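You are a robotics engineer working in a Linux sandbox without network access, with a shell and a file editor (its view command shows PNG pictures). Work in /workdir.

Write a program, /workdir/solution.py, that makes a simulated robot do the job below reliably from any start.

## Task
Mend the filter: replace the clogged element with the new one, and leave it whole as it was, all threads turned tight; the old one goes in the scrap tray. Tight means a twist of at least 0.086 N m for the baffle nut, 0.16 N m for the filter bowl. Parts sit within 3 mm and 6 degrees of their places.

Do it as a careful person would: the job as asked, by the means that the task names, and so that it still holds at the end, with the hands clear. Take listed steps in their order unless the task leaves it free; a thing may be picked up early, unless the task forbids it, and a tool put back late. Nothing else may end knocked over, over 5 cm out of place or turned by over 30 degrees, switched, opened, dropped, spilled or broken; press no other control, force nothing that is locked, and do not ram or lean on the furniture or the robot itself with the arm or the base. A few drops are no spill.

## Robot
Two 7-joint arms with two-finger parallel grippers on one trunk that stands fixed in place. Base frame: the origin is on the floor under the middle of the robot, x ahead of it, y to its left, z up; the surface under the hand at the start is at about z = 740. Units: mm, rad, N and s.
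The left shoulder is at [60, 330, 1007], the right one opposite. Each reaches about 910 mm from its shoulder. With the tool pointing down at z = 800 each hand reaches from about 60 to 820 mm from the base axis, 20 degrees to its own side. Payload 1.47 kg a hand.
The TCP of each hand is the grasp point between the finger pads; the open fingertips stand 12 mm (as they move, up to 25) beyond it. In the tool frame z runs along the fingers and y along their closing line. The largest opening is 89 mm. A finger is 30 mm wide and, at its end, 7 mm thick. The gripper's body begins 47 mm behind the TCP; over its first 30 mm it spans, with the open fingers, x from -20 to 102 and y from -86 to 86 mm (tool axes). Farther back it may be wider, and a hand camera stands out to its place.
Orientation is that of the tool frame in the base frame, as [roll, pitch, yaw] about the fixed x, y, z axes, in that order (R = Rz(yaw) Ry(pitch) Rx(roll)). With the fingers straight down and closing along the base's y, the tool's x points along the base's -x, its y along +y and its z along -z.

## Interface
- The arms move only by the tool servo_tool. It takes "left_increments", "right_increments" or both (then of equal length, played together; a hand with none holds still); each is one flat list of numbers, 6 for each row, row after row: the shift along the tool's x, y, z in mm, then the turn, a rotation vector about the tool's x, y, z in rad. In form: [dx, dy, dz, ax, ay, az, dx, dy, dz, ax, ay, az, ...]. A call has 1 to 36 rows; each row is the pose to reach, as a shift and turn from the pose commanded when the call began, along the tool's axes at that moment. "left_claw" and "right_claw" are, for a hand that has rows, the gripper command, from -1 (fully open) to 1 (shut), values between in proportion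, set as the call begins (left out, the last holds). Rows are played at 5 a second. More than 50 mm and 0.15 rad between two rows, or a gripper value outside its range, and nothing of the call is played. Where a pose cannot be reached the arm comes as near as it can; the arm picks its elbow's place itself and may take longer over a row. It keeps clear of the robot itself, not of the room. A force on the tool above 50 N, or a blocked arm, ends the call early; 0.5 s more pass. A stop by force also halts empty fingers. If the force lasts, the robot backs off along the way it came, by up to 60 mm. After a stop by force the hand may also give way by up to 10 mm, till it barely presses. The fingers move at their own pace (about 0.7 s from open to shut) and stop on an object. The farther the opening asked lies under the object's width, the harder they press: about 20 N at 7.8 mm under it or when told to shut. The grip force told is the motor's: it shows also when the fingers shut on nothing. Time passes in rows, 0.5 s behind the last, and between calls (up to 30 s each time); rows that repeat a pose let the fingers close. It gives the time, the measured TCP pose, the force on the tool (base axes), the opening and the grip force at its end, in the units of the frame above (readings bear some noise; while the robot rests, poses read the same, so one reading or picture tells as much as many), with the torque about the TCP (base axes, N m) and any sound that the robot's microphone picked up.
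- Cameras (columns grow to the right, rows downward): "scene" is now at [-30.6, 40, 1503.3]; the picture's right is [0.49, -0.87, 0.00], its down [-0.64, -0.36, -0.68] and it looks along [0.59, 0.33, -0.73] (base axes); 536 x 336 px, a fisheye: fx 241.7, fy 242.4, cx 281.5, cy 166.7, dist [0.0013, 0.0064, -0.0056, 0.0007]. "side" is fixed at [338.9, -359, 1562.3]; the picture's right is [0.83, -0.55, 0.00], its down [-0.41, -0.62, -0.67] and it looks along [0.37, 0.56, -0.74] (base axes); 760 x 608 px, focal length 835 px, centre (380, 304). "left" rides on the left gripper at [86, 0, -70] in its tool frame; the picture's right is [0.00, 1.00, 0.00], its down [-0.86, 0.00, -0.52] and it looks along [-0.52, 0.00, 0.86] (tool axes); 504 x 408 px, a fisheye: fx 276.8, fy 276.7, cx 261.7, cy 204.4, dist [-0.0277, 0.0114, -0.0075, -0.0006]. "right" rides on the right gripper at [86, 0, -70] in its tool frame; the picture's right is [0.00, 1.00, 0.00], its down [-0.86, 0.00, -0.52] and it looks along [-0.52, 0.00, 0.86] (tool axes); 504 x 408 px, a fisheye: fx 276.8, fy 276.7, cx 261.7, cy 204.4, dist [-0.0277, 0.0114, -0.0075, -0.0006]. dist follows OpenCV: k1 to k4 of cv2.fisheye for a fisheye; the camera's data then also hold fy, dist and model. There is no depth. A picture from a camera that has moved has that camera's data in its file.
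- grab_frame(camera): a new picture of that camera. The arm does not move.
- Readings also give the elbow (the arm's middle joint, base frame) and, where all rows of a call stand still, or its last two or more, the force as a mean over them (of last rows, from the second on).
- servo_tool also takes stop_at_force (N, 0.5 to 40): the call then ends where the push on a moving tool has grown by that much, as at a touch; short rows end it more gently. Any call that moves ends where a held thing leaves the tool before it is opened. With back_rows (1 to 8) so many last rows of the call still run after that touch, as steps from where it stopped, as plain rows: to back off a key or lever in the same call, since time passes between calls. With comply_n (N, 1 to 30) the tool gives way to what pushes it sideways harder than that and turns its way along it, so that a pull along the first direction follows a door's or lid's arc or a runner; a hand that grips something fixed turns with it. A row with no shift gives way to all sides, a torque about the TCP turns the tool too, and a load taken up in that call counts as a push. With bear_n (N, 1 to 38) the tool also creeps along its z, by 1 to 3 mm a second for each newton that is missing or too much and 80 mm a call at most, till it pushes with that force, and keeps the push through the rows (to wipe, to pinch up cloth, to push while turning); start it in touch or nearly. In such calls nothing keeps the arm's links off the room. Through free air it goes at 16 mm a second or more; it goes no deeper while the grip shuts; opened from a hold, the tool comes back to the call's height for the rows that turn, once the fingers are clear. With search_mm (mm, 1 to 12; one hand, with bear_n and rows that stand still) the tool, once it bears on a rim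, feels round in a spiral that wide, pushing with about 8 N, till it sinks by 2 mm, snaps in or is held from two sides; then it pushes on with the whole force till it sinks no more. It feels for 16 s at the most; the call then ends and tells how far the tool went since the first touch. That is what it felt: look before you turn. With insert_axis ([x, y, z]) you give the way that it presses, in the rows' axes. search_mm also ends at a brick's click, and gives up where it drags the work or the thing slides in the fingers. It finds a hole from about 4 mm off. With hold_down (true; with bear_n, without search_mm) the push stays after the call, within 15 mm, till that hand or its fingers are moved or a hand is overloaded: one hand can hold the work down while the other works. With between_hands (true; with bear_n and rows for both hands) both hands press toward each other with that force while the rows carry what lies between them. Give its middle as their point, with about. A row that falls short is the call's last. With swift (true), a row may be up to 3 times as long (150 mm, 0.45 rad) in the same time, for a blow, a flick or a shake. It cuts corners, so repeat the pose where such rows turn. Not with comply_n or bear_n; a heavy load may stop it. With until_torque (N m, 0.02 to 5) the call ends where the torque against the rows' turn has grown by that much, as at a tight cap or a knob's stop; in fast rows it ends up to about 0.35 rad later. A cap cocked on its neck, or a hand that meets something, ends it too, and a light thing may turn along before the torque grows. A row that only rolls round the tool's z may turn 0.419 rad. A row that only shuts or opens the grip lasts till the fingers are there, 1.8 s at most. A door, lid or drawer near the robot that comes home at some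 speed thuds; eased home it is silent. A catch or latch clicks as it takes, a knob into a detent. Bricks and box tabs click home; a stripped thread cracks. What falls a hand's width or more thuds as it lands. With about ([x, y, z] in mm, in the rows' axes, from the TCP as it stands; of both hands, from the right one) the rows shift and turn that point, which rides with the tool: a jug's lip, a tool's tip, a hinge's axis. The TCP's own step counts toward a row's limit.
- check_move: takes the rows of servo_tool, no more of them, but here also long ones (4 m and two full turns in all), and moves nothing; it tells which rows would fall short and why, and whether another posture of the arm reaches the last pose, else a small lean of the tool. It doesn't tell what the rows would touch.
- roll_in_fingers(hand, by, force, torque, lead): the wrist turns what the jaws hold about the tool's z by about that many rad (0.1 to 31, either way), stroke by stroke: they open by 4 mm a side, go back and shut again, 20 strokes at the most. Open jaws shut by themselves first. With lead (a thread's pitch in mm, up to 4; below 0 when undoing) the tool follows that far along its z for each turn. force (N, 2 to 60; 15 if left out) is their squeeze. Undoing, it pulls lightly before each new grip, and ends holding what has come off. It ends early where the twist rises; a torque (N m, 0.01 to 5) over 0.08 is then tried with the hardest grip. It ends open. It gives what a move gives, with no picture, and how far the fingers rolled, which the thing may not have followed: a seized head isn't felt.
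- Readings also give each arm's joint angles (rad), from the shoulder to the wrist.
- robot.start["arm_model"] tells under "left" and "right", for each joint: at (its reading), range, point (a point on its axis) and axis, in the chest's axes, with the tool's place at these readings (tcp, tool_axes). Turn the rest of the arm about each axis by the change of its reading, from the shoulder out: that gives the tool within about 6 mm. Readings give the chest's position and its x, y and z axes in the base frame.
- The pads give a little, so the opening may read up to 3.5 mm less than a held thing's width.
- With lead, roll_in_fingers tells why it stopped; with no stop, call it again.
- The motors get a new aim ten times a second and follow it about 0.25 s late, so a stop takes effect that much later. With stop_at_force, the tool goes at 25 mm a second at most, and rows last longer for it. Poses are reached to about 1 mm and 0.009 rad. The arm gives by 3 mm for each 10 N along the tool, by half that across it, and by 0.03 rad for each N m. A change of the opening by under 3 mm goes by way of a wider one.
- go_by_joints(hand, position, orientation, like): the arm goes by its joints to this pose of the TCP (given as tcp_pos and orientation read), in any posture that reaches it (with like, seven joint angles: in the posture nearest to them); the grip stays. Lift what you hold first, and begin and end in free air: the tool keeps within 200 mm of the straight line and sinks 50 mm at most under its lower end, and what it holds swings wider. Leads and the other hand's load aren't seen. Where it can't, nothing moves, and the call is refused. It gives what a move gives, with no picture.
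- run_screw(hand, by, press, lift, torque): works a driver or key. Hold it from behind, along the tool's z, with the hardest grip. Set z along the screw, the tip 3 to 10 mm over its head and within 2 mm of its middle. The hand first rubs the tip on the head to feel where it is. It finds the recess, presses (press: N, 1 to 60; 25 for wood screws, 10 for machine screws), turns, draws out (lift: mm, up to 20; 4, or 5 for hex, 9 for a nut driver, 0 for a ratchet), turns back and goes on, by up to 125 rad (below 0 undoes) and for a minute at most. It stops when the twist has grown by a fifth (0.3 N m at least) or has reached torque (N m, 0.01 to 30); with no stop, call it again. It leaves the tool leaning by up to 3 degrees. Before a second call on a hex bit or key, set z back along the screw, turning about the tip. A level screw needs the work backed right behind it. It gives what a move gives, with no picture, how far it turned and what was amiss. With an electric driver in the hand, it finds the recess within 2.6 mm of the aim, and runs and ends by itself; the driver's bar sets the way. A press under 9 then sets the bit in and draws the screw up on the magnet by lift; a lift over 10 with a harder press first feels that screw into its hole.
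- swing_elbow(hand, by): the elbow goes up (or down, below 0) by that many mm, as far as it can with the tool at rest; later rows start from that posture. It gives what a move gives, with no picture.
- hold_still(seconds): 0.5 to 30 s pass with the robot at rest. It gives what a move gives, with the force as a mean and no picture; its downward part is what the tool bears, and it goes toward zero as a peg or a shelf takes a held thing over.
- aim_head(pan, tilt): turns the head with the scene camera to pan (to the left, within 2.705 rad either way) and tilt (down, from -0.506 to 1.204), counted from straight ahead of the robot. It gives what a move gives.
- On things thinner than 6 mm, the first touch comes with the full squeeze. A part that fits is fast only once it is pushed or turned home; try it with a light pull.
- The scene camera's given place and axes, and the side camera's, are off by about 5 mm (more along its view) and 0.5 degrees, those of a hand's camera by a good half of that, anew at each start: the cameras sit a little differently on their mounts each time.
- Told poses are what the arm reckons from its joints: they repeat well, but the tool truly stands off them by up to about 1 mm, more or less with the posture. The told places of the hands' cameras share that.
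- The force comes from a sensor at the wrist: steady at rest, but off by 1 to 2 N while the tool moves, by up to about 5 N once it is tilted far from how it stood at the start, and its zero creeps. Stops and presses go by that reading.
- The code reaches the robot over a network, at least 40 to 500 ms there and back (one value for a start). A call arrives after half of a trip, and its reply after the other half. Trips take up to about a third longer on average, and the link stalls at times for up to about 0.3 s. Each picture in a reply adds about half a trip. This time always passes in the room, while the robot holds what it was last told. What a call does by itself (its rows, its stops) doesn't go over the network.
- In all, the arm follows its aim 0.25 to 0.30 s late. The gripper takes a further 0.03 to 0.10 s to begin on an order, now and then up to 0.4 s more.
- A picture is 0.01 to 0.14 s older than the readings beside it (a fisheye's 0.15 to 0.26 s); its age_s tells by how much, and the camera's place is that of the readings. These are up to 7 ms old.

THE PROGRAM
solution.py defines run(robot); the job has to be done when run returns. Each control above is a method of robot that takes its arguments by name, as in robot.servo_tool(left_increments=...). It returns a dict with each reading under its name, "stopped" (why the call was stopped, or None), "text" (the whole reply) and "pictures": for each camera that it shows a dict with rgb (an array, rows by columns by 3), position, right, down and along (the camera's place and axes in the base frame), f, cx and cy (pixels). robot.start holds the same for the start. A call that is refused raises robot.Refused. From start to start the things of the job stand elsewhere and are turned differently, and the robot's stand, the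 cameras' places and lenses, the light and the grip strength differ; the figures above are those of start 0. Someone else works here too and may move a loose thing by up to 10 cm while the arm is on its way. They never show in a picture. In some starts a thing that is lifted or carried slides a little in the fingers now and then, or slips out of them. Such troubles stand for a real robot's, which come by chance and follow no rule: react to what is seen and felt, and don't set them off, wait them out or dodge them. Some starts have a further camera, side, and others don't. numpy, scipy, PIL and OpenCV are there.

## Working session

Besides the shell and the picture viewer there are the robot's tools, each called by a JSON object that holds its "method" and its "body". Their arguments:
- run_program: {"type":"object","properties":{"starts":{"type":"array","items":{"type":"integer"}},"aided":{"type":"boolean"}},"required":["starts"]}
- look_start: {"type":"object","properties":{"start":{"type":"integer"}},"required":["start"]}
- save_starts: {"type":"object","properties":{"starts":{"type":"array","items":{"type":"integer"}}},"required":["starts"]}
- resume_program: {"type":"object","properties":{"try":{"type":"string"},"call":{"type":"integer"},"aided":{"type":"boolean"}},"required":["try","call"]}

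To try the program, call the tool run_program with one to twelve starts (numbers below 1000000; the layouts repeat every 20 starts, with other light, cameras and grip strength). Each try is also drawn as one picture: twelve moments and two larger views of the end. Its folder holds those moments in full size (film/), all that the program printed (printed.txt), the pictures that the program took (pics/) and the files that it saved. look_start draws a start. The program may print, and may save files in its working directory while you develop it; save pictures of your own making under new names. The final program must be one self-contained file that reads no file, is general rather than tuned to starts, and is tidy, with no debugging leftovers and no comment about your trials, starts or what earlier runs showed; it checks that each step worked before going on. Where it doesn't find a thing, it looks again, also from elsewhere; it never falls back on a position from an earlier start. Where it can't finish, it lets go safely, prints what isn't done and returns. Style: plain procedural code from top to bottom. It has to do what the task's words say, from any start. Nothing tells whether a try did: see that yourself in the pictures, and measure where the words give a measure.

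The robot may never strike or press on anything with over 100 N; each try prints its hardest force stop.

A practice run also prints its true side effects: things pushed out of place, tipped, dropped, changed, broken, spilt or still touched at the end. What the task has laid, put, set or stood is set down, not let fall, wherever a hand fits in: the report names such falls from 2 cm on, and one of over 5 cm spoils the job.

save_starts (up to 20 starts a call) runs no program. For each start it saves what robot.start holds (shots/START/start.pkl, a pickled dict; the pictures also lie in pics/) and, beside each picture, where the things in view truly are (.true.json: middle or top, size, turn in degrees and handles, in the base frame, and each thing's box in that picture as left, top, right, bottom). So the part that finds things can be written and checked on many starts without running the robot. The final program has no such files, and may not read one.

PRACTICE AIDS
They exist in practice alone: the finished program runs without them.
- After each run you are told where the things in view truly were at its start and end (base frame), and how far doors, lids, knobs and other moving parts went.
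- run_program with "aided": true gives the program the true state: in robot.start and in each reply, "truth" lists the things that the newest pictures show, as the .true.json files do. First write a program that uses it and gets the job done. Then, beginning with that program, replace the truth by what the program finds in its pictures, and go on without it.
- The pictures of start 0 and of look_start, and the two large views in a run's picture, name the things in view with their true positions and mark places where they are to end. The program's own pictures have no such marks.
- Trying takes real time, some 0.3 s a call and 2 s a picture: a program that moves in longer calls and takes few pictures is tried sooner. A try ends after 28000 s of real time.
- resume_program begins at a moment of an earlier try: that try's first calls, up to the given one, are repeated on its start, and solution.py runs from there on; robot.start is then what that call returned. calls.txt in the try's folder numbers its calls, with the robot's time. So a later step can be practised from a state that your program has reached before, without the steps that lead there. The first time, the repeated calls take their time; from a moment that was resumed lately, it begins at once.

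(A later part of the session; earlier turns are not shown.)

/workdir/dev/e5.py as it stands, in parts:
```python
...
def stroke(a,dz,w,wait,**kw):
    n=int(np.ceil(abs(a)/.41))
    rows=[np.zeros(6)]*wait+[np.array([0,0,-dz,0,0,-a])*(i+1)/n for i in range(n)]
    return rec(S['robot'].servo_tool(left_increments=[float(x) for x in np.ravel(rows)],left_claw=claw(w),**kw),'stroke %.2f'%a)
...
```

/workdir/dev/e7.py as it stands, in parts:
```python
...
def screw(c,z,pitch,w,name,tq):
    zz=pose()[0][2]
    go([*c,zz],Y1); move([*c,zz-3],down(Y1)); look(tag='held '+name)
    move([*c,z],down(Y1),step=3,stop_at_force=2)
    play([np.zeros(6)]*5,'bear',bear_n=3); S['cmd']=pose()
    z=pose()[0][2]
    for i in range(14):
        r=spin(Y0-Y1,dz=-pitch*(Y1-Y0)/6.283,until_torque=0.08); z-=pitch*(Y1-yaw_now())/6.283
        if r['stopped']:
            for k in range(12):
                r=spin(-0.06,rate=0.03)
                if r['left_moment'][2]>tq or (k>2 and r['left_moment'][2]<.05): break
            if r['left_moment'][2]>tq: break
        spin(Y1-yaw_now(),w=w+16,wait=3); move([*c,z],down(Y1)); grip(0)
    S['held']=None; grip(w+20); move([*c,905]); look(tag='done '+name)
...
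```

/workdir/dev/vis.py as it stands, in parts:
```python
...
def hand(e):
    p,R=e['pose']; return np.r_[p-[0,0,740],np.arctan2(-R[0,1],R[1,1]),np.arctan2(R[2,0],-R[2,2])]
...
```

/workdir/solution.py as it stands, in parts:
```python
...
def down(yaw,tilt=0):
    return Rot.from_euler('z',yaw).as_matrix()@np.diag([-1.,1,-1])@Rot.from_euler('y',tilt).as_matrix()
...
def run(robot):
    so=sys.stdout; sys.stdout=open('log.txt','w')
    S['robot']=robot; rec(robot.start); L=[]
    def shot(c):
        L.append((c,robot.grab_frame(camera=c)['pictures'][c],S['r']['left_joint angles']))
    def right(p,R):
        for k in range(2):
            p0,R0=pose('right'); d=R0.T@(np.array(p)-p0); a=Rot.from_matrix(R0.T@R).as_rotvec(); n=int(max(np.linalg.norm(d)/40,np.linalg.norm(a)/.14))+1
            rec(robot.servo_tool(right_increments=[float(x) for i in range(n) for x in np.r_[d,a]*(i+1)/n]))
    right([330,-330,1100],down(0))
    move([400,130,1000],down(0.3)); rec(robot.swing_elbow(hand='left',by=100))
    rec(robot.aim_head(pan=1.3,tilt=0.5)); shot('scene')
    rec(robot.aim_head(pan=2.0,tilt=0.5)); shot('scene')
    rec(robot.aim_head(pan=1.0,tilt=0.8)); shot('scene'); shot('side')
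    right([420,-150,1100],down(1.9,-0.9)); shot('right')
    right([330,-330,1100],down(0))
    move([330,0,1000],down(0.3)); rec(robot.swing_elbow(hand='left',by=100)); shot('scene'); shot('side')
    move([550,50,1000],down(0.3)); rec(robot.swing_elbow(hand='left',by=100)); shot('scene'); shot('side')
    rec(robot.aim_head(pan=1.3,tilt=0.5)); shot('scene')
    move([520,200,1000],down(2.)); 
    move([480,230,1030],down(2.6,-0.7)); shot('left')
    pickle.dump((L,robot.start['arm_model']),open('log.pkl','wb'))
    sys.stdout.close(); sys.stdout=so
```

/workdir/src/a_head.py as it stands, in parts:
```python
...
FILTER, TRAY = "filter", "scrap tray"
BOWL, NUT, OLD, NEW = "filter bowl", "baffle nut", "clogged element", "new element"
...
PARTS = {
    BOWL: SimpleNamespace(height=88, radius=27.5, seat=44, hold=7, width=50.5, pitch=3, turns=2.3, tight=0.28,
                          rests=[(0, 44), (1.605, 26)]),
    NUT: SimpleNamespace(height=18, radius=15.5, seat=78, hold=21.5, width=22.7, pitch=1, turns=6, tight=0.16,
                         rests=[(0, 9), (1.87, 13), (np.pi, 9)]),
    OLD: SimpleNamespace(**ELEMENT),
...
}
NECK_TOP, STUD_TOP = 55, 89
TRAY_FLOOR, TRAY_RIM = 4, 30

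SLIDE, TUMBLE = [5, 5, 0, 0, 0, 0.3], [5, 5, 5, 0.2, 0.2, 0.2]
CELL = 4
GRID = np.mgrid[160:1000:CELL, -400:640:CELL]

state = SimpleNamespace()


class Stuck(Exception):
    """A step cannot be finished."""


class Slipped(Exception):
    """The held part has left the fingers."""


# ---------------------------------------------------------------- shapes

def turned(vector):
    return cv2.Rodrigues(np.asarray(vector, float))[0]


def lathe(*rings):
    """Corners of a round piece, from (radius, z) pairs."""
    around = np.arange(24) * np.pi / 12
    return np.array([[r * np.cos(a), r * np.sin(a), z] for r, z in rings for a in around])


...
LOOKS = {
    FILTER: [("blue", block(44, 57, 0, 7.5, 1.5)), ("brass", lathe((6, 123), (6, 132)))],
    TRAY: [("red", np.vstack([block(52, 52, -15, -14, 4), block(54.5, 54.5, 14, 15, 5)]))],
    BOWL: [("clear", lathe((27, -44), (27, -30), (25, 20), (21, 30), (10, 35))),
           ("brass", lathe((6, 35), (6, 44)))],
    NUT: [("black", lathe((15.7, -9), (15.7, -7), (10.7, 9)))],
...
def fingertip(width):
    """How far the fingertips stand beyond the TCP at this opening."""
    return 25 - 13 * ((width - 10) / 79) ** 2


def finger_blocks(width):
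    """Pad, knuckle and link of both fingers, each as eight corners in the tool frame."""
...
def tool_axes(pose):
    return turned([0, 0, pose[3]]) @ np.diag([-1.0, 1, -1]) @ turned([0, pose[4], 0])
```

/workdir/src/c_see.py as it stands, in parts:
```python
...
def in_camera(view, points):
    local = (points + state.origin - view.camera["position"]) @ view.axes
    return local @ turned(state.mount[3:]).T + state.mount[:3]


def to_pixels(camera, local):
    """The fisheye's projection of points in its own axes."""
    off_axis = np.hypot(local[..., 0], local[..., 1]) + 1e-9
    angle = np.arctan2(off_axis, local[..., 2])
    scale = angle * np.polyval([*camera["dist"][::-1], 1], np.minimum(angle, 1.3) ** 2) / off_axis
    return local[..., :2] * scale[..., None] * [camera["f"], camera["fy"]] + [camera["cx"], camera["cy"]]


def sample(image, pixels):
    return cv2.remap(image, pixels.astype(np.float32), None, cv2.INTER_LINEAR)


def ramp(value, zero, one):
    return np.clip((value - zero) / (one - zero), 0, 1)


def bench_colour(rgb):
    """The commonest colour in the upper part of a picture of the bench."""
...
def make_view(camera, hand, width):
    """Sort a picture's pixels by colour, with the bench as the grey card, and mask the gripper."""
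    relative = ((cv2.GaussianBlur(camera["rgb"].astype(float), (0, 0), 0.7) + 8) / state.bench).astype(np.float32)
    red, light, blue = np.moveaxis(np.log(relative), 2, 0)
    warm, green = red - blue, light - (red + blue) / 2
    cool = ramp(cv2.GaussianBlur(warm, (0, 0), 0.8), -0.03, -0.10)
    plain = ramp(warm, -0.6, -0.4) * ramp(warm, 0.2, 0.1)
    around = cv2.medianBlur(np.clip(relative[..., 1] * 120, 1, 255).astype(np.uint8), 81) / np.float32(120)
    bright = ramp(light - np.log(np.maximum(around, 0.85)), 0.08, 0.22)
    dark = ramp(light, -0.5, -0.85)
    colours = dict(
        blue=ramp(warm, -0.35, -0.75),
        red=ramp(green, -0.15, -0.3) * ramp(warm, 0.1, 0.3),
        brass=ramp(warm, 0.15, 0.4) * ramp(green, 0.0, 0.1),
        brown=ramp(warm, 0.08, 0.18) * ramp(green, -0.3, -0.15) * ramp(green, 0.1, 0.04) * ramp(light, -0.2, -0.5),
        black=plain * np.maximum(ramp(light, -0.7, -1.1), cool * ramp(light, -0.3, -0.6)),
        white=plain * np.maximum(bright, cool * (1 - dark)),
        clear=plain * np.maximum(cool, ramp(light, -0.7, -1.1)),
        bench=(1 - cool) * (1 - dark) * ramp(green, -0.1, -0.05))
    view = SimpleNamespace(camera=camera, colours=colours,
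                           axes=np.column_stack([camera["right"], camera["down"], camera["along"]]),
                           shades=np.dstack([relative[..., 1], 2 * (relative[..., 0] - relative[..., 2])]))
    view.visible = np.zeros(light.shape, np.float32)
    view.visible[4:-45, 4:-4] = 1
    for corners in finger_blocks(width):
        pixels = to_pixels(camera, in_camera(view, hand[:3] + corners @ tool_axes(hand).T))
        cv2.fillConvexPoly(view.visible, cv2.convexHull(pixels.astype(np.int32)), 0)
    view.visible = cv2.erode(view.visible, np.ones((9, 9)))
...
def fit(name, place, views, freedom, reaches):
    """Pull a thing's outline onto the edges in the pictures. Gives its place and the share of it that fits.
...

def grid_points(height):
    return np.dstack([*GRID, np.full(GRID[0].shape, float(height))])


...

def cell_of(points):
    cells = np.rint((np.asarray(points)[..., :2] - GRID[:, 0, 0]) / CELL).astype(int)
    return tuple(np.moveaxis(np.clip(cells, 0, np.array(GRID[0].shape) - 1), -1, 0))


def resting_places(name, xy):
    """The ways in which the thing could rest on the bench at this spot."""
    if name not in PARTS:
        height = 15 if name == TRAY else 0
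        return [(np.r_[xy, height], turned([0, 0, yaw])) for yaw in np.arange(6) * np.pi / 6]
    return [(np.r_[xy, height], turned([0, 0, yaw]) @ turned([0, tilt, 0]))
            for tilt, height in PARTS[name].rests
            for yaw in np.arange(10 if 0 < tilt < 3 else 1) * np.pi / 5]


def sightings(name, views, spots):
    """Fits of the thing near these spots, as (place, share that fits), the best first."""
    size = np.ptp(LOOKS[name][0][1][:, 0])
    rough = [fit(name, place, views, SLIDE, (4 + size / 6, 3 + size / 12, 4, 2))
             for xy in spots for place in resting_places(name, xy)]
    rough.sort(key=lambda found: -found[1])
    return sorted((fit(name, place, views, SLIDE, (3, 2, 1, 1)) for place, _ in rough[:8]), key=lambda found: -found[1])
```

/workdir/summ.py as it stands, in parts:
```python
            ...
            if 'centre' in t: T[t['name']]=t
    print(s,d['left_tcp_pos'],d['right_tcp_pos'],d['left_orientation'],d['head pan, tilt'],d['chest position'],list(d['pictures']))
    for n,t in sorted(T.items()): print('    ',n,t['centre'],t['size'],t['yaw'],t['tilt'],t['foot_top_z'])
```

View /workdir/v/a.png

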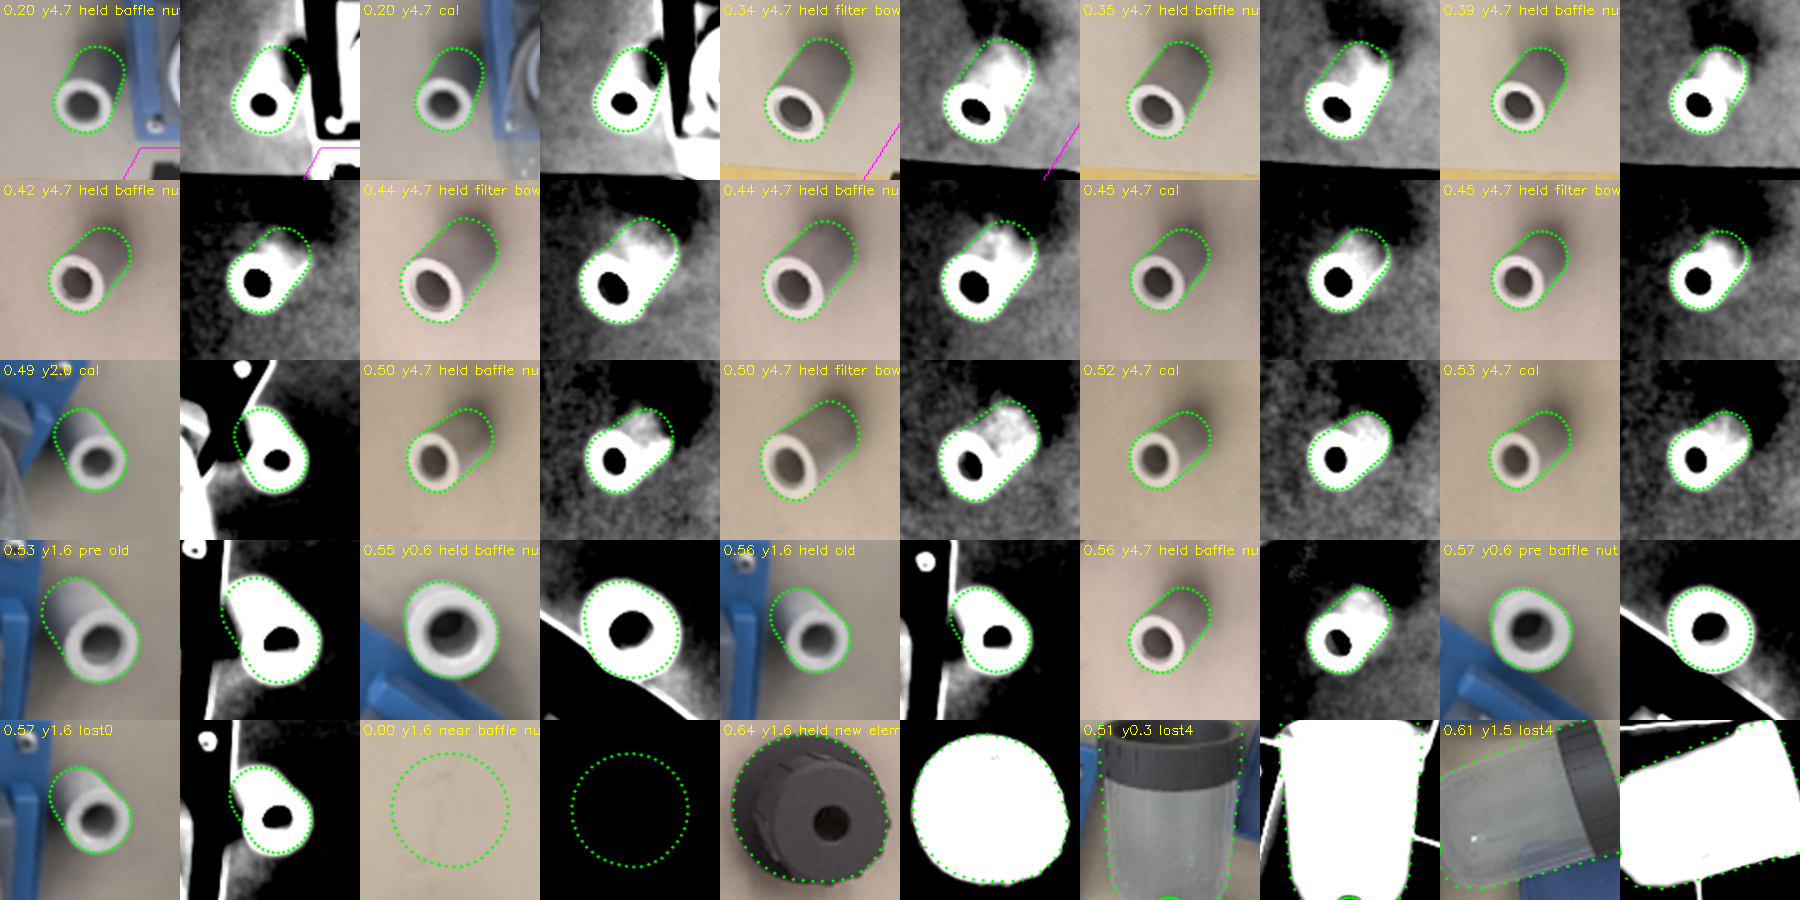

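```bash
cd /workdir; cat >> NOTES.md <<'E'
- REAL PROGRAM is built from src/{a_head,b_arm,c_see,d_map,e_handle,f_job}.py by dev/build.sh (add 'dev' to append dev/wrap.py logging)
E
cat > src/b_arm.py <<'E'
# ---------------------------------------------------------------- the arm's posture

def bearing(position):
    """The direction in which a point lies from the left shoulder."""
    shoulder = state.arm["point"][0]
    return np.arctan2(position[1] - shoulder[1], position[0] - shoulder[0])


def wrapped(angle, lowest):
    return lowest + (angle - lowest) % (2 * np.pi)


def arm_chain(joints):
    """The joints' points and axes, and the tool's position and axes, at these joint angles."""
    turn, shift = np.eye(3), state.chest - state.origin
    points, axes = [], []
    for point, axis, angle in zip(state.arm["point"], state.arm["axis"], joints - state.arm["at"]):
        points.append(turn @ point + shift)
        axes.append(turn @ axis)
        step = turned(axes[-1] * angle)
        turn, shift = step @ turn, step @ (shift - points[-1]) + points[-1]
    return np.array(points), np.array(axes), turn @ state.arm["tcp"] + shift, turn @ state.arm["tool_axes"].T


def follow(joints, pose):
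    """The joint angles at which the servo would arrive at a pose, the Jacobian there, and the miss in mm."""
    for _ in range(25):
        points, axes, tcp, tool = arm_chain(joints)
        jacobian = np.vstack([np.cross(axes, tcp - points).T / 1000, axes.T])
        error = np.r_[(pose[:3] - tcp) / 1000, Rotation.from_matrix(tool_axes(pose) @ tool.T).as_rotvec()]
        if np.linalg.norm(error) < 0.001:
            return joints, jacobian, 0
        step = jacobian.T @ np.linalg.solve(jacobian @ jacobian.T + 1e-5 * np.eye(6), error)
        joints = joints + step * min(1, 0.25 / np.abs(step).max())
    return joints, jacobian, 1000 * np.linalg.norm(error)


def strain(joints):
    """How bad a posture is, in mm: sticking out toward the side wall, a low wrist, joints near their ends."""
    points, axes, _, _ = arm_chain(joints)
    shoulder, elbow, wrist = points[1] - 135 * axes[1], points[3] + 145 * axes[3], points[5] + 100 * axes[5]
    sideways = max(shoulder[1] + 60, elbow[1] + 25 + 40 * ramp(elbow[2], 500, 420), wrist[1]) - points[0, 1]
    low = max(0, 150 - min(points[5, 2], wrist[2] + 30)) + max(0, 380 - points[3, 2])
    room = np.minimum(joints - state.arm["range"][:, 0], state.arm["range"][:, 1] - joints)
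    return max(0, sideways - 105) + low + 1000 * (np.maximum(0, 0.15 - room).sum() + max(0, 0.7 - joints[3]))


def strains_along(joints, route):
    strains = []
    for pose in route:
        joints, _, miss = follow(joints, pose)
        strains.append(strain(joints) + 50 * miss)
    return strains


def strain_of_reaching(pose):
    """The worst strain of coming down on a pose from carrying height, in a natural posture."""
    heading = bearing(pose)
    natural = np.array([-heading, 0.2, 0, 2, 0, 0.9, pose[3] - np.pi - heading])
    above = at_height(pose, CARRY)
    upright = above * [1, 1, 1, 1, 0] - np.r_[60 * np.cos(heading), 60 * np.sin(heading), 0, 0, 0]
    return max(strains_along(follow(natural, upright)[0], [above, pose]))


def tuck_elbow(route):
    """With the tool at rest, swing the elbow to where the route can be followed with least strain."""
    def cost(swing):
        strains = strains_along(swing[-1], route)
        return max(*strains, *map(strain, swing)) + np.mean(strains) + 1.5 * len(swing)

    pose, start = here(), np.array(state.now["left_joint angles"])
    best, least = [start], cost([start]) - 8
    for side in (-1, 1):
        swing, way = [start], side * np.linalg.svd(follow(start, pose)[1])[2][-1]
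        while len(swing) < 26 and 1.5 * len(swing) + strain(swing[-1]) < least:
            joints, jacobian, _ = follow(swing[-1] + 0.15 * way, pose)
            free = np.linalg.svd(jacobian)[2][-1]
            swing, way = swing + [joints], free * np.sign(free @ way)
            best, least = min((best, least), (swing, cost(swing)), key=lambda option: option[1])
    position, axes = state.aim
    for joints in best[:0:-4][::-1]:
        note(state.robot.go_by_joints(hand="left", position=(position + state.origin).tolist(), like=joints.tolist(),
                                      orientation=Rotation.from_matrix(axes).as_euler("xyz").tolist()))


# ---------------------------------------------------------------- moving the hand

def measured():
    return (np.array(state.now["left_tcp_pos"]) - state.origin,
            Rotation.from_euler("xyz", state.now["left_orientation"]).as_matrix())


def here():
    """The commanded hand pose, its yaw counted along with the last joint."""
    position, axes = state.aim
    yaw = wrapped(np.arctan2(-axes[0, 1], axes[1, 1]), state.now["left_joint angles"][6] + bearing(position))
    return np.r_[position, yaw, np.arctan2(axes[2, 0], -axes[2, 2])]


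def at_height(pose, height):
    return np.r_[pose[:2], height, pose[3:]]


def note(reply, aim=None):
    """Take in a move's readings and keep track of the commanded pose. Tells whether a touch or a twist ended it."""
    state.now = reply
    position, axes = state.aim = measured()
    why = reply["stopped"] or ""
    if aim and not why:
        off, tilt = position - aim[0], Rotation.from_matrix(axes @ aim[1].T).as_rotvec()
        state.aim = (aim[0] + off * np.where(np.abs(off) > 1.2, 1, 0.25),
                     turned(tilt * np.where(np.abs(tilt) > 0.012, 1, 0.25)) @ aim[1])
    if state.held and (reply["left_width"] < 10 or "left the tool" in why):
        name, state.held = state.held, None
        raise Slipped(f"the {name} slipped out of the fingers")
    if why and "changed by as" not in why and "torque grew" not in why:
        raise Stuck(why)
    return bool(why)


def play(rows, width=None, **options):
    position, axes = state.aim
    if width is not None:
        options["left_claw"] = float(np.clip(1 - 2 * width / WIDE_OPEN, -1, 1))
    reply = state.robot.servo_tool(left_increments=np.ravel(rows).tolist(), **options)
    aim = position + axes @ rows[-1][:3], axes @ turned(rows[-1][3:])
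    return note(reply, None if "bear_n" in options else aim)


def set_fingers(width):
    play(np.zeros((1, 6)), width)
    return state.now["left_width"]


def glide(goal, step=40, **options):
    """Move the hand straight to a pose, by up to step mm a row."""
    start, (position, axes) = here(), state.aim
    count = max(1, np.linalg.norm((goal - start)[:3]) / step, np.linalg.norm((goal - start)[3:]) / 0.13)
    return play([np.r_[(pose[:3] - position) @ axes, Rotation.from_matrix(axes.T @ tool_axes(pose)).as_rotvec()]
                 for pose in np.linspace(start, goal, min(36, int(np.ceil(count))) + 1)[1:]], **options)


def roll(angle, rise=0, step=0.41, wait=0, **options):
    """Turn the upright hand about its own axis, anticlockwise from above, after wait rows at rest."""
    count = min(36 - wait, int(abs(angle) / step) + 1)
    shares = np.r_[np.zeros(wait), np.arange(1, count + 1) / count]
    return play(np.outer(shares, [0, 0, -rise, 0, 0, -angle]), **options)


def rise():
    if here()[2] < CARRY - 3:
        glide(at_height(here(), CARRY), 12 if state.held else 25)


def feel_down(pose, beyond):
    """Lower the hand till it touches, at most beyond mm under the pose. Gives the touch's height over it, or None."""
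    touch = None
    for _ in range(4):
        early = here()[2] > pose[2] + 16 and glide(at_height(pose, pose[2] + 12), 4, stop_at_force=3)
        if not early and not glide(at_height(pose, pose[2] - beyond), 1.2, stop_at_force=2.5):
            return None
        before, touch = touch, measured()[0][2] - pose[2]
        if touch < 1.5 or (before is not None and before - touch < 0.7):
            break
    return touch


def clear_right_arm():
    """Put the right hand in front of its own shoulder, out of the left arm's way."""
    axes = Rotation.from_euler("xyz", state.now["right_orientation"]).as_matrix()
    shift = (np.array([330, -350, 1080]) - state.now["right_tcp_pos"]) @ axes
    rows = np.outer(np.arange(1, 13) / 12, np.r_[shift, 0, 0, 0])
    note(state.robot.servo_tool(right_increments=rows.ravel().tolist()))


E
python3 - <<'E'
s=open('/workdir/src/c_see.py').read()
a=s.index('    cool = ramp(cv2'); b=s.index('    view = SimpleNamespace(camera')
s=s[:a]+'''    benchlike = np.float32((np.abs(warm) < 0.1) & (light > -0.3))
    warm_around, light_around = (cv2.blur(benchlike * value, (91, 91)) / (cv2.blur(benchlike, (91, 91)) + 0.1)
                                 for value in (warm, light))
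    cool = ramp(cv2.GaussianBlur(warm, (0, 0), 0.8) - np.minimum(warm_around, 0.02), -0.03, -0.09)
    plain = ramp(warm, -0.6, -0.4) * ramp(warm, 0.2, 0.1)
    bright, dark = ramp(light - light_around, 0.1, 0.25), ramp(light, -0.65, -1.0)
    colours = dict(
        blue=ramp(warm, -0.35, -0.75),
        red=ramp(green, -0.15, -0.3) * ramp(warm, 0.1, 0.3),
        brass=ramp(warm, 0.15, 0.4) * ramp(green, 0.0, 0.1),
        brown=ramp(warm, 0.08, 0.18) * ramp(green, -0.3, -0.15) * ramp(green, 0.1, 0.04) * ramp(light, -0.2, -0.5),
        black=plain * np.maximum(dark, cool * ramp(light, -0.3, -0.6)),
        white=plain * np.maximum(bright, cool * (1 - dark)),
        clear=plain * np.maximum(cool, dark),
        bench=(1 - cool) * (1 - dark) * ramp(green, -0.1, -0.05))
    colours = {name: cv2.morphologyEx(share, cv2.MORPH_OPEN, np.ones((3, 3))) for name, share in colours.items()}
'''+s[b:]
a=s.index('def grid_points')
s=s[:a]+'''def cell_of(points):
    cells = np.rint((np.asarray(points)[..., :2] - GRID[0, 0]) / CELL).astype(int)
    return tuple(np.moveaxis(np.clip(cells, 0, np.array(GRID.shape[:2]) - 1), -1, 0))


def from_above(view, colour, height):
    """For each cell of the grid at this height: how much the picture shows the colour there, and whether it sees it."""
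    pixels = to_pixels(view.camera, in_camera(view, np.dstack([GRID, np.full(GRID.shape[:2], height)])))
    seen = sample(view.visible, pixels)
    return sample(view.colours[colour], pixels) * seen, seen


def likely_spots(name, views, region, count):
    """Where in the region the pictures agree on a patch of about the thing's colour and size."""
    colour, corners = LOOKS[name][0]
    size = round(np.ptp(corners[:, 0]) / CELL)
    shown, seen = np.sum([from_above(view, colour, min(25, np.ptp(corners[:, 2]) / 2)) for view in views], axis=0)
    patch = (shown / (seen + 0.3)) ** 2
    score = (ndimage.gaussian_filter(patch, 0.35 * size) - ndimage.gaussian_filter(patch, 0.8 * size)) * region
    peaks = (score == ndimage.maximum_filter(score, size)) & (score > 0.02)
    return list(GRID[peaks][np.argsort(-score[peaks])[:count]])


def resting_places(name, xy):
    """The ways in which the thing could rest on the bench at this spot."""
    if name not in PARTS:
        height = TRAY_RIM / 2 if name == TRAY else 0
        return [(np.r_[xy, height], turned([0, 0, yaw])) for yaw in np.arange(8) * np.pi / 8]
    return [(np.r_[xy, height], turned([0, 0, yaw]) @ turned([0, tilt, 0]))
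            for tilt, height in PARTS[name].rests
            for yaw in np.arange(10 if 0 < tilt < 3 else 1) * np.pi / 5]


def best_fit(name, guesses, views, freedom):
    """The best fit that can be had from these guesses of the place, as (place, share that fits)."""
    size = np.ptp(LOOKS[name][0][1][:, 0])
    rough = sorted((fit(name, place, views, freedom, (4 + size / 5, 4 + size / 7, 3 + size / 12, 4, 2))
                    for place in guesses), key=lambda found: -found[1])
    return max((fit(name, place, views, freedom, FINE) for place, _ in rough[:8]),
               key=lambda found: found[1] + 0.04 * (tilt_of(found[0]) < 0.01), default=(None, 0))


def tilt_of(place):
    return np.arccos(np.clip(place[1][2, 2], -1, 1))


'''
open('/workdir/src/c_see.py','w').write(s)
s=open('/workdir/src/a_head.py').read()
a=s.index('NECK_TOP'); b=s.index('state = Simple')
s=s[:a]+'''TRAY_FLOOR, TRAY_RIM = 4, 30
# The filter without its bowl, as blocks of half length, half width and height.
FILTER_BLOCKS = [(44, 57, 11), (38, 33, 23), (12, 38, 38), (28, 28, 56), (14, 14, 96)]

WIDE_OPEN = 89
CARRY = 170  # at this height the hand and what it holds pass over everything on the bench
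STROKE_START, STROKE = 1.1, 4.0  # the wrist's stroke on a thread, from the bearing of the filter

# How readily a fit shifts along and turns about x, y, z, and how far its passes look for edges.
SLIDE, PERCH, TUMBLE = [5, 5, 0, 0, 0, 0.3], [5, 5, 2, 0, 0, 0.3], [5, 5, 5, 0.2, 0.2, 0.2]
MOUNT = [3, 3, 3, 0.006, 0.006, 0.006]
FINE = (3, 2, 1, 1)

CELL = 4
GRID = np.moveaxis(np.mgrid[140:1000:CELL, -400:640:CELL], 0, -1).astype(float)
LEVELS = np.array([2, 8, 16, 26, 38, 54, 74, 100, 130, 165, 205, 250, 280])

'''+s[b:]
open('/workdir/src/a_head.py','w').write(s)
E
cat > src/d_map.py <<'E'
# ---------------------------------------------------------------- the map of the bench

def carve(view):
    """Space through which a picture shows bare bench is empty."""
    for empty, level in zip(state.empty, LEVELS):
        empty |= from_above(view, "bench", level)[0] > 0.8


def under_block(place, half_x, half_y):
    local = np.abs((GRID - place[0][:2]) @ place[1][:2, :2])
    return (local[..., 0] <= half_x) & (local[..., 1] <= half_y)


def under_part(name, margin):
    """The cells under a part, and the height of its top."""
    middle, axes = state.places[name]
    corners = middle + np.vstack([corners for _, corners in LOOKS[name]]) @ axes.T
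    cells = np.zeros(GRID.shape[:2], np.uint8)
    cv2.fillConvexPoly(cells, cv2.convexHull(np.column_stack(cell_of(corners)[::-1]).astype(np.int32)), 1)
    return ndimage.maximum_filter(cells, 1 + 2 * (margin // CELL)) > 0, corners[:, 2].max()


def height_map(without=None):
    """How high things stand on each cell: known ones by their shape, others as high as the pictures allow."""
    heights = np.r_[0, LEVELS[1:]][np.cumprod(~state.empty, axis=0).sum(axis=0)].astype(float)
    heights[~np.maximum.accumulate(state.empty[0], axis=0)] = 0  # short of the bench's front edge
    parts = [name for name in PARTS if name in state.places]
    shapes = [under_part(name, 0) for name in parts if name != without]
    for name in parts:
        heights[under_part(name, 8)[0]] = 0
    if FILTER in state.places:
        heights[under_block(state.places[FILTER], 52, 65)] = 0
        shapes += [(under_block(state.places[FILTER], x, y), top) for x, y, top in FILTER_BLOCKS]
    if TRAY in state.places:
        whole, floor = under_block(state.places[TRAY], 55, 55), under_block(state.places[TRAY], 49, 49)
        heights[under_block(state.places[TRAY], 63, 63)] = 0
        shapes += [(floor, TRAY_FLOOR), (whole & ~floor, TRAY_RIM)]
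    for cells, top in shapes:
        heights[cells] = np.maximum(heights[cells], top)
    return heights


def hand_points(width):
    """Points all through the fingers, the gripper's body, the camera and the wrist, in the tool frame."""
    spread = np.array([np.kron(np.kron([1 - a, a], [1 - b, b]), [1 - c, c])
                       for a, b, c in product(np.linspace(0, 1, 6), repeat=3)])
    half = 60 + 0.3 * width
    boxes = [((-20, 20), (-half, half), (-77, -47)), ((20, 102), (-32, 32), (-95, -47))]
    solids = finger_blocks(width) + [np.array(list(product(*box))) for box in boxes]
    return np.vstack([spread @ corners for corners in solids]
                     + [lathe((42, -77), (45, -110), (50, -150), (55, -200), (60, -250), (60, -300))])


def clearance(pose, points, heights):
    world = pose[:3] + points @ tool_axes(pose).T
    return np.min(world[:, 2] - heights[cell_of(world)])


def choose_pose(options, width, without):
    """Of (cost, pose) options, the pose that the arm reaches easily and that leaves the hand most room."""
    heights, points = height_map(without), hand_points(width)
    swollen = [(weight, ndimage.maximum_filter(heights, size)) for weight, size in ((30, 1), (5, 3), (2, 5), (1, 9))]
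    options = sorted(((cost + sum(weight * np.clip(1 - clearance(pose, points, higher), 0, 10)
                                  for weight, higher in swollen), pose) for cost, pose in options),
                     key=lambda option: option[0])
    best, least = None, 450
    for cost, pose in options:
        if cost < least:
            best, least = min((best, least), (pose, cost + max(0, strain_of_reaching(pose) - 40)),
                              key=lambda option: option[1])
    if best is None:
        raise Stuck(f"the hand has no room or reach for the {without}")
    return best


def travel(goal, then=()):
    """Rise and cross over to above the goal, in a posture that suits it and the poses to follow."""
    rise()
    heights, points = height_map(), hand_points(state.now["left_width"])
    start, end = here(), at_height(goal, max(goal[2], CARRY))
    way = np.linspace(start, end, 21)
    lift = np.clip(max(10 - clearance(pose, points, heights) for pose in way[1:-1]), 0, 120)
    if lift > 3 and min(start[2], end[2]) < LEVELS[-1]:
        glide(start + [0, 0, lift, 0, 0])
        way[:, 2] += lift
    legs = int(max(np.linalg.norm((end - start)[:3]) / 130, np.linalg.norm((end - start)[3:]) / 2.2)) + 1
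    route = np.linspace(way[0], way[-1], 4 * legs + 1)[1:].reshape(legs, 4, 5)
    for number, leg in enumerate(route, 1):
        tuck_elbow([*leg, goal, *then] if number == legs else leg)
        glide(leg[-1], 25 if state.held else 35)
    if way[-1, 2] > end[2]:
        glide(end)


# ---------------------------------------------------------------- looking

def look():
    time.sleep(0.35)  # the picture is older than the readings, so let the arm come to rest
    camera = state.robot.grab_frame(camera="left")["pictures"]["left"]
    if state.bench is None:
        state.bench = bench_colour(camera["rgb"])
    return make_view(camera, here(), state.now["left_width"])


def look_from(xy, height, turn):
    """Look with the hand over a point, or as near to that as the arm comes with ease."""
    shoulder, heading = state.arm["point"][0, :2], min(bearing(xy), -0.05)
    distance = np.clip(np.linalg.norm(xy - shoulder), 380, 600)
    travel(np.r_[shoulder + distance * np.array([np.cos(heading), np.sin(heading)]), height, heading + turn, 0])
    return look()


def near_bench():
    return ndimage.distance_transform_edt(~state.empty[0]) * CELL < 70


def identify(name, views):
    """Search pictures taken from several sides for a loose thing, however it lies, and note its place."""
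    spots = likely_spots(name, views, near_bench() & ~under_block(state.places[FILTER], 30, 30), 5)
    place, share = best_fit(name, [guess for xy in spots for guess in resting_places(name, xy)], views, SLIDE)
    if name in PARTS and share < 0.75:
        raised = [(middle + [0, 0, 6], axes) for xy in spots for middle, axes in resting_places(name, xy)]
        for freedom in (PERCH, TUMBLE):
            other, other_share = best_fit(name, raised, views, freedom)
            if other_share > share + 0.07 and 5 < other[0][2] < 65:
                place, share = other, other_share
    if share > 0.55:
        state.places[name] = place
    return share > 0.55


def find(name, near):
    """Look for a loose thing near a point, then from further and further off."""
    state.places.pop(name, None)
    around = state.places[FILTER][0][:2] + list(product((-130, 90), (-170, 0, 170, 340)))
    for xy in [near, *sorted(around, key=lambda other: np.linalg.norm(other - near)), near]:
        views = [look_from(xy + shift, 230, turn) for shift, turn in (((0, 50), 0.8), ((0, -30), 2.1), ((0, 20), 3.4))]
        for view in views:
            carve(view)
        if identify(name, views):
            return
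    raise Stuck(f"the {name} is nowhere to be seen")


def still_there(name):
    """Take a picture and follow loose things that have been shifted. Tells whether this one is where it was."""
    view, before, seen = look(), state.places[name], set()
    carve(view)
    for thing, (middle, axes) in list(state.places.items()):
        if thing == FILTER:
            continue
        place, share = fit(thing, (middle, axes), [view], SLIDE, (5, *FINE))
        if share < 0.45:
            spots = likely_spots(thing, [view], near_bench() & (np.linalg.norm(GRID - middle[:2], axis=2) < 130), 3)
            place, share = best_fit(thing, [(np.r_[xy, middle[2]], axes) for xy in spots], [view], SLIDE)
            gone = np.mean(from_above(view, "bench", middle[2])[0][np.linalg.norm(GRID - middle[:2], axis=2) < 8]) > 0.5
            if share > 0.65 and (gone or thing == name):
                state.places[thing] = place
                seen.add(thing)
        elif thing == name:
            state.places[thing] = place
            seen.add(thing)
    if name not in seen:
        find(name, before[0][:2])
        return False
    return np.linalg.norm(state.places[name][0] - before[0]) < 3


E
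cat > src/e_handle.py <<'E'
# ---------------------------------------------------------------- loose parts

def usable_yaws(xy):
    return bearing(xy) + np.arange(0.3, 6.1, 0.2)


def opening_for(name, tilt=0):
    return (PARTS[name].width if tilt < 0.3 else 2 * PARTS[name].radius) + 15


def top_end(name):
    """The direction of a part's top; of an element, whichever end is higher."""
    up = state.places[name][1][:, 2]
    return -up if not PARTS[name].pitch and up[2] < 0 else up


def grip_pose(name, yaw, lean):
    """The hand pose for gripping a part where it rests."""
    part, middle = PARTS[name], state.places[name][0]
    across, _, along = tool_axes([0, 0, 0, yaw, lean]).T
    if top_end(name)[2] > 0.95:
        return np.r_[middle - part.hold * along + [0, 0, 12 * abs(np.sin(lean))], yaw, lean]
    floor = max(0, np.min((middle + LOOKS[name][0][1] @ state.places[name][1].T)[:, 2]))
    height = max(floor + 2.5 + fingertip(part.width) * np.cos(lean) + 15 * abs(np.sin(lean)), middle[2] + 8)
    depth = (height - middle[2] - 3 * across[2]) / -along[2]
    return np.r_[middle + 3 * across - depth * along, yaw, lean]


def plan_grip(name):
    """Grip a standing part upright if possible, and a fallen one so that raising the camera stands it up."""
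    middle, up = state.places[name][0], top_end(name)
    if up[2] > 0.95:
        choices = [(3 * abs(yaw - 1.3) + 60 * (lean != 0) + 100 * abs(lean), yaw, lean)
                   for yaw in usable_yaws(middle) for lean in (0, -0.15, -0.3, -0.45, 0.2, 0.4, 0.6)]
    else:
        heading = np.arctan2(-up[1], -up[0])
        yaws = usable_yaws(middle) if up[2] < -0.95 else wrapped(heading + np.array([0, np.pi]), bearing(middle) + 0.1)
        choices = []
        for yaw, lean in product(yaws, (-0.45, -0.35, -0.2, 0, 0.2, 0.4, 0.6)):
            rights = up[2] < -0.95 or name == NEW or np.cos(yaw - heading) > 0
            choices.append((60 * abs(lean + 0.35) if rights and name != OLD else 60 + 60 * abs(lean), yaw, lean))
    options = [(cost + 80 * state.missed.count((round(yaw, 1), lean)), grip_pose(name, yaw, lean))
               for cost, yaw, lean in choices]
    return choose_pose(options, opening_for(name, np.arccos(up[2])), name)


def close_on(name):
    """Shut the fingers and tell from their opening whether they have the part."""
    part = PARTS[name]
    if part.width - 6 < set_fingers(0) < 2 * part.radius + 3:
        state.held = name
        state.places.pop(name, None)
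    return state.held == name


def release(room=14):
    state.held = None
    set_fingers(state.now["left_width"] + room)


def pick_up(name):
    """Lift a loose part. Gives the lean of the hand at which it is upright."""
    state.missed = []
    if name not in state.places:
        set_fingers(WIDE_OPEN)
        find(name, state.lost_at)
    for _ in range(10):
        pose = plan_grip(name)
        travel(pose)
        set_fingers(opening_for(name, np.arccos(top_end(name)[2])))
        if not still_there(name):
            continue
        glide(at_height(pose, max(under_part(name, 0)[1] + 42, pose[2] + 45)), 20)
        if not still_there(name):
            continue
        pose = grip_pose(name, *pose[3:])
        middle, up = state.places[name][0], top_end(name) @ tool_axes(pose)
        glide(at_height(pose, here()[2] - 5))
        bumped = glide(pose, 3, stop_at_force=3) and here()[2] > pose[2] + 3
        if not bumped and close_on(name):
            state.in_hand = (middle - here()[:3]) @ tool_axes(pose) * [1, 0, 1]
            rise()
            lean = wrapped(np.arctan2(up[0], -up[2]), -2.4)
            return wrapped(lean, -0.7) % np.pi if name == NEW and lean < -0.7 else lean
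        state.missed.append((round(pose[3], 1), pose[4]))
        set_fingers(max(state.now["left_width"] + 4, opening_for(name)))
        rise()
        find(name, middle[:2])
    raise Stuck(f"the {name} could not be gripped")


def stand_height(name, lean, tilt):
    """The height of the TCP at which the held part, tilted like this, or a fingertip meets the bench."""
    part = PARTS[name]
    foot = -np.min(LOOKS[name][0][1] @ turned([0, tilt, 0])[2]) - (tool_axes([0, 0, 0, 0, lean]) @ state.in_hand)[2]
    return max(foot, fingertip(part.width) * np.cos(lean) + 15 * abs(np.sin(lean)))


def set_down(name, pose):
    """Lower the held part till it stands, let go and rise. Tells whether it got down."""
    glide(at_height(pose, pose[2] + 45), 15)
    touch = feel_down(pose, 8)
    if touch is None or touch > 16:
        rise()
        return False
    spot = here()[:3] + tool_axes(pose) @ state.in_hand
    release()
    rise()
    state.lost_at = spot[:2]
    return True


def park(name, upright_lean=0.0):
    """Stand the held part on a free piece of bench, turned as far upright as the hand can lean."""
    lean = 0.0 if upright_lean < -0.8 else float(np.clip(upright_lean, -0.45, 1.15))
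    height = stand_height(name, lean, upright_lean - lean)
    centre, shoulder = state.places[FILTER][0][:2], state.arm["point"][0, :2]
    taken = np.zeros(GRID.shape[:2], bool)
    for _ in range(6):
        room = ndimage.distance_transform_edt(state.empty[0] & (height_map() == 0) & ~taken) * CELL
        cost = (1.5 * np.maximum(0, 70 - room) + 0.15 * np.linalg.norm(GRID - centre, axis=2)
                + 0.4 * np.maximum(0, np.abs(np.linalg.norm(GRID - shoulder, axis=2) - 510) - 100)
                + 0.2 * np.maximum(0, GRID[..., 1] - shoulder[1] + 180) + np.maximum(0, centre[1] - 60 - GRID[..., 1])
                + 1000 * (room < PARTS[name].radius + 12))
        dips = cost == ndimage.minimum_filter(cost, 9)
        spots = GRID[dips][np.argsort(cost[dips])[:8]]
        pose = choose_pose([(cost[cell_of(xy)] + 3 * abs(yaw - 1.8), np.r_[xy, height + 1, yaw, lean])
                            for xy in spots for yaw in usable_yaws(xy)], state.now["left_width"] + 15, name)
        travel(pose * [1, 1, 1, 1, lean < 0.3])
        shown, seen = from_above(look(), "bench", 2)
        spot = np.linalg.norm(GRID - pose[:2], axis=2) < PARTS[name].radius
        if np.sum((seen - shown)[spot] > 0.7) < 0.15 * spot.sum():
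            travel(pose)
            if set_down(name, pose):
                if abs(lean) < 0.5 and lean == upright_lean:
                    state.places[name] = np.r_[state.lost_at, PARTS[name].height / 2], np.eye(3)
                    still_there(name)
                return
        taken |= spot
    raise Stuck(f"there is no free place for the {name}")


def fetch(name):
    """Get a loose part into the upright hand, by way of the bench if it has fallen over or is hard to get at."""
    for _ in range(7):
        upright_lean = pick_up(name)
        if abs(upright_lean) < 0.02 and abs(here()[4]) < 0.05 and abs(state.now["left_width"] - PARTS[name].width) < 3:
            return
        park(name, upright_lean)
    raise Stuck(f"the {name} could not be stood up")


def in_tray():
    return OLD in state.places and under_block(state.places[TRAY], 48, 48)[cell_of(state.places[OLD][0])]


def scrap(name, upright_lean=0.0):
    """Set the held part down in the scrap tray, and see where it stands."""
    for _ in range(6):
        middle, axes = state.places[TRAY]
        options = [(np.hypot(x, y) + 3 * abs(yaw - 1.3) + 200 * abs(lean),
                    np.r_[(middle + axes @ [x, y, 0])[:2], TRAY_FLOOR + 1 + stand_height(name, lean, upright_lean - lean),
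                          yaw, lean])
                   for x, y, lean in product((-20, 0, 20), (-20, 0, 20), (0, -0.2, -0.4)) for yaw in usable_yaws(middle)]
        pose = choose_pose(options, state.now["left_width"] + 15, name)
        travel(pose)
        if not still_there(TRAY):
            continue
        glide(at_height(pose, pose[2] + 45), 15)
        if still_there(TRAY) and set_down(name, pose):
            state.places[name] = np.r_[state.lost_at, TRAY_FLOOR + PARTS[name].height / 2], np.eye(3)
            still_there(name)
            return
    raise Stuck(f"the {name} could not be set down in the tray")


E
cat > src/f_job.py <<'E'
# ---------------------------------------------------------------- work on the filter

def on_axis(height, turn=0.0):
    """The upright hand pose on the filter's axis, this far into the wrist's stroke."""
    centre = state.places[FILTER][0]
    return np.r_[centre[:2], height, bearing(centre) + STROKE_START + turn, 0]


def home_height(name):
    """The height of the TCP when it holds the part in its place on the filter."""
    part = PARTS[name]
    return part.seat + part.height / 2 + part.hold


def whole_stroke(name):
    return [on_axis(home_height(name), turn) for turn in np.linspace(0, STROKE, 7)]


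def feel_top(name):
    """Touch the part on the filter from above. Gives how far it stands proud of its place, or None if it is off."""
    part = PARTS[name]
    width = 0 if part.pitch else 14  # an element is touched on both sides of the stud
    pose = on_axis(part.seat + part.height + fingertip(width))
    travel(at_height(pose, pose[2] + 30), then=whole_stroke(name) if part.pitch else ())
    set_fingers(width)
    proud = feel_down(pose, 5)
    glide(at_height(pose, here()[2] + 12))
    return proud


def holds_fast(height):
    """Pull lightly on the held part. If a thread holds it, go back to this height."""
    pose = here()
    fast = glide(at_height(pose, height + 5), 1.2, stop_at_force=4)
    if fast:
        glide(at_height(pose, height))
    return fast


def regrip(name, height, turn):
    """Open the fingers, turn the wrist to this point of its stroke, and grip again."""
    state.held = None
    pose = on_axis(height, turn)
    roll(pose[3] - here()[3], wait=4, width=opening_for(name))
    glide(pose)
    if not close_on(name):
        raise Slipped(f"the {name} is no longer on the filter")


def lift_off(name, proud):
    """Grip the topmost part on the filter, undo its thread if it has one, and lift it clear."""
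    part, height = PARTS[name], home_height(name) + max(0, proud)
    set_fingers(opening_for(name) + 6)
    glide(on_axis(height), 4, stop_at_force=4)
    if not close_on(name):
        raise Slipped(f"the fingers found no hold on the {name}")
    state.in_hand = np.array([0, 0, part.hold])
    if part.pitch:
        roll(0.2, step=0.04)
        for _ in range(int(part.turns * 2 * np.pi / STROKE) + 5):
            angle = on_axis(0, STROKE)[3] - here()[3]
            lead = part.pitch * angle / (2 * np.pi)
            roll(angle, lead)
            height += lead
            if not holds_fast(height):
                break
            regrip(name, height, 0)
        else:
            raise Stuck(f"the {name} does not come undone")
    state.attached = False
    if glide(at_height(here(), CARRY), 5, stop_at_force=12):
        raise Stuck(f"the {name} is caught on the filter")


def tighten(name, zero):
    """Turn on in small steps till the part's torque is reached, the stroke is used up, or it turns freely."""
    for count in range(14):
        torque = state.now["left_moment"][2] - zero
        if torque >= PARTS[name].tight:
            return True
        if here()[3] < on_axis(0, -0.25)[3] or (count > 2 and torque < 0.04):
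            break
        roll(-0.05, step=0.03)
    return False


def screw_on(name):
    """Start the held part on its thread and turn it home. Tells whether it came tight."""
    part = PARTS[name]
    travel(on_axis(CARRY, STROKE), then=whole_stroke(name)[::-1])
    zero, turns_left, caught = state.now["left_moment"][2], part.turns, False
    if feel_down(on_axis(home_height(name) + part.pitch * part.turns, STROKE), 5) is None:
        return False
    play(np.zeros((3, 6)), bear_n=4, search_mm=4)
    while turns_left > -2:
        start, height = here()[3], here()[2]
        angle = on_axis(0)[3] - start
        stopped = roll(angle, part.pitch * angle / (2 * np.pi), 0.41 if turns_left > 1.3 else 0.15, until_torque=0.07)
        turns = (start - here()[3]) / (2 * np.pi)
        turns_left -= turns
        if stopped and tighten(name, zero):
            return True
        if not caught and not holds_fast(height - part.pitch * turns):
            return False
        caught = True
        regrip(name, home_height(name) + part.pitch * max(0, turns_left), STROKE)
    return False


def slide_on(name):
    """Lower the held element over the stud onto its seat. Tells whether it got over the stud."""
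    pose = on_axis(home_height(name))
    travel(pose)
    proud = feel_down(pose, 2.5)
    for _ in range(2):
        if proud is None or proud < 1.5:
            break
        play(np.zeros((3, 6)), bear_n=4, search_mm=4)
        proud = measured()[0][2] - pose[2]
    return proud is None or proud < 25


def recover(mishap):
    """After a slip: open the hand, rise, and let the part come to rest."""
    print(f"Trying again: {mishap}.")
    state.held, state.lost_at = None, here()[:2]
    set_fingers(WIDE_OPEN)
    rise()
    note(state.robot.hold_still(seconds=4))


# ---------------------------------------------------------------- the job

def survey():
    """Find the filter, true up the hand camera on it, feel the bench's height, and find the loose things."""
    clear_right_arm()
    views = []
    for xy in ((470, 60), (560, 20), (400, 200), (560, 250), (400, -120)):
        views.append(look_from(np.array(xy), 330, 0.9))
        spots = likely_spots(FILTER, views[-1:], 1, 6)
        guesses = [guess for xy in spots for shift in (0, 20) for guess in resting_places(FILTER, xy + [shift, 0])]
        place, share = best_fit(FILTER, guesses, views[-1:], PERCH)
        if share > 0.5:
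            break
    else:
        raise Stuck("the filter is nowhere to be seen")
    centre = place[0][:2]
    views += [look_from(centre + [20, 170], 290, 0.8), look_from(centre + [40, -30], 290, 2.0)]
    for view in views:
        carve(view)
    for height, turn in ((250, 3.6), (CARRY, 5.9), (CARRY, 4.2), (CARRY, 2.7), (CARRY, STROKE_START)):
        travel(np.r_[centre, height, bearing(centre) + turn, 0])
        views.append(look())
    place, share = fit(FILTER, (np.r_[centre, 0], place[1]), views, SLIDE + MOUNT, (10, 8, 6, 4, *FINE))
    if share < 0.5:
        raise Stuck("the filter could not be located exactly")
    state.places[FILTER] = place
    proud = feel_top(BOWL)
    if proud is None:
        raise Stuck("the filter bowl is not where it was seen")
    state.origin = state.origin + [0, 0, proud]
    state.aim = measured()
    state.places[FILTER] = fit(FILTER, place, views, SLIDE + MOUNT, (8, 5, *FINE))[0]
    state.empty[:] = False
    for view in views:
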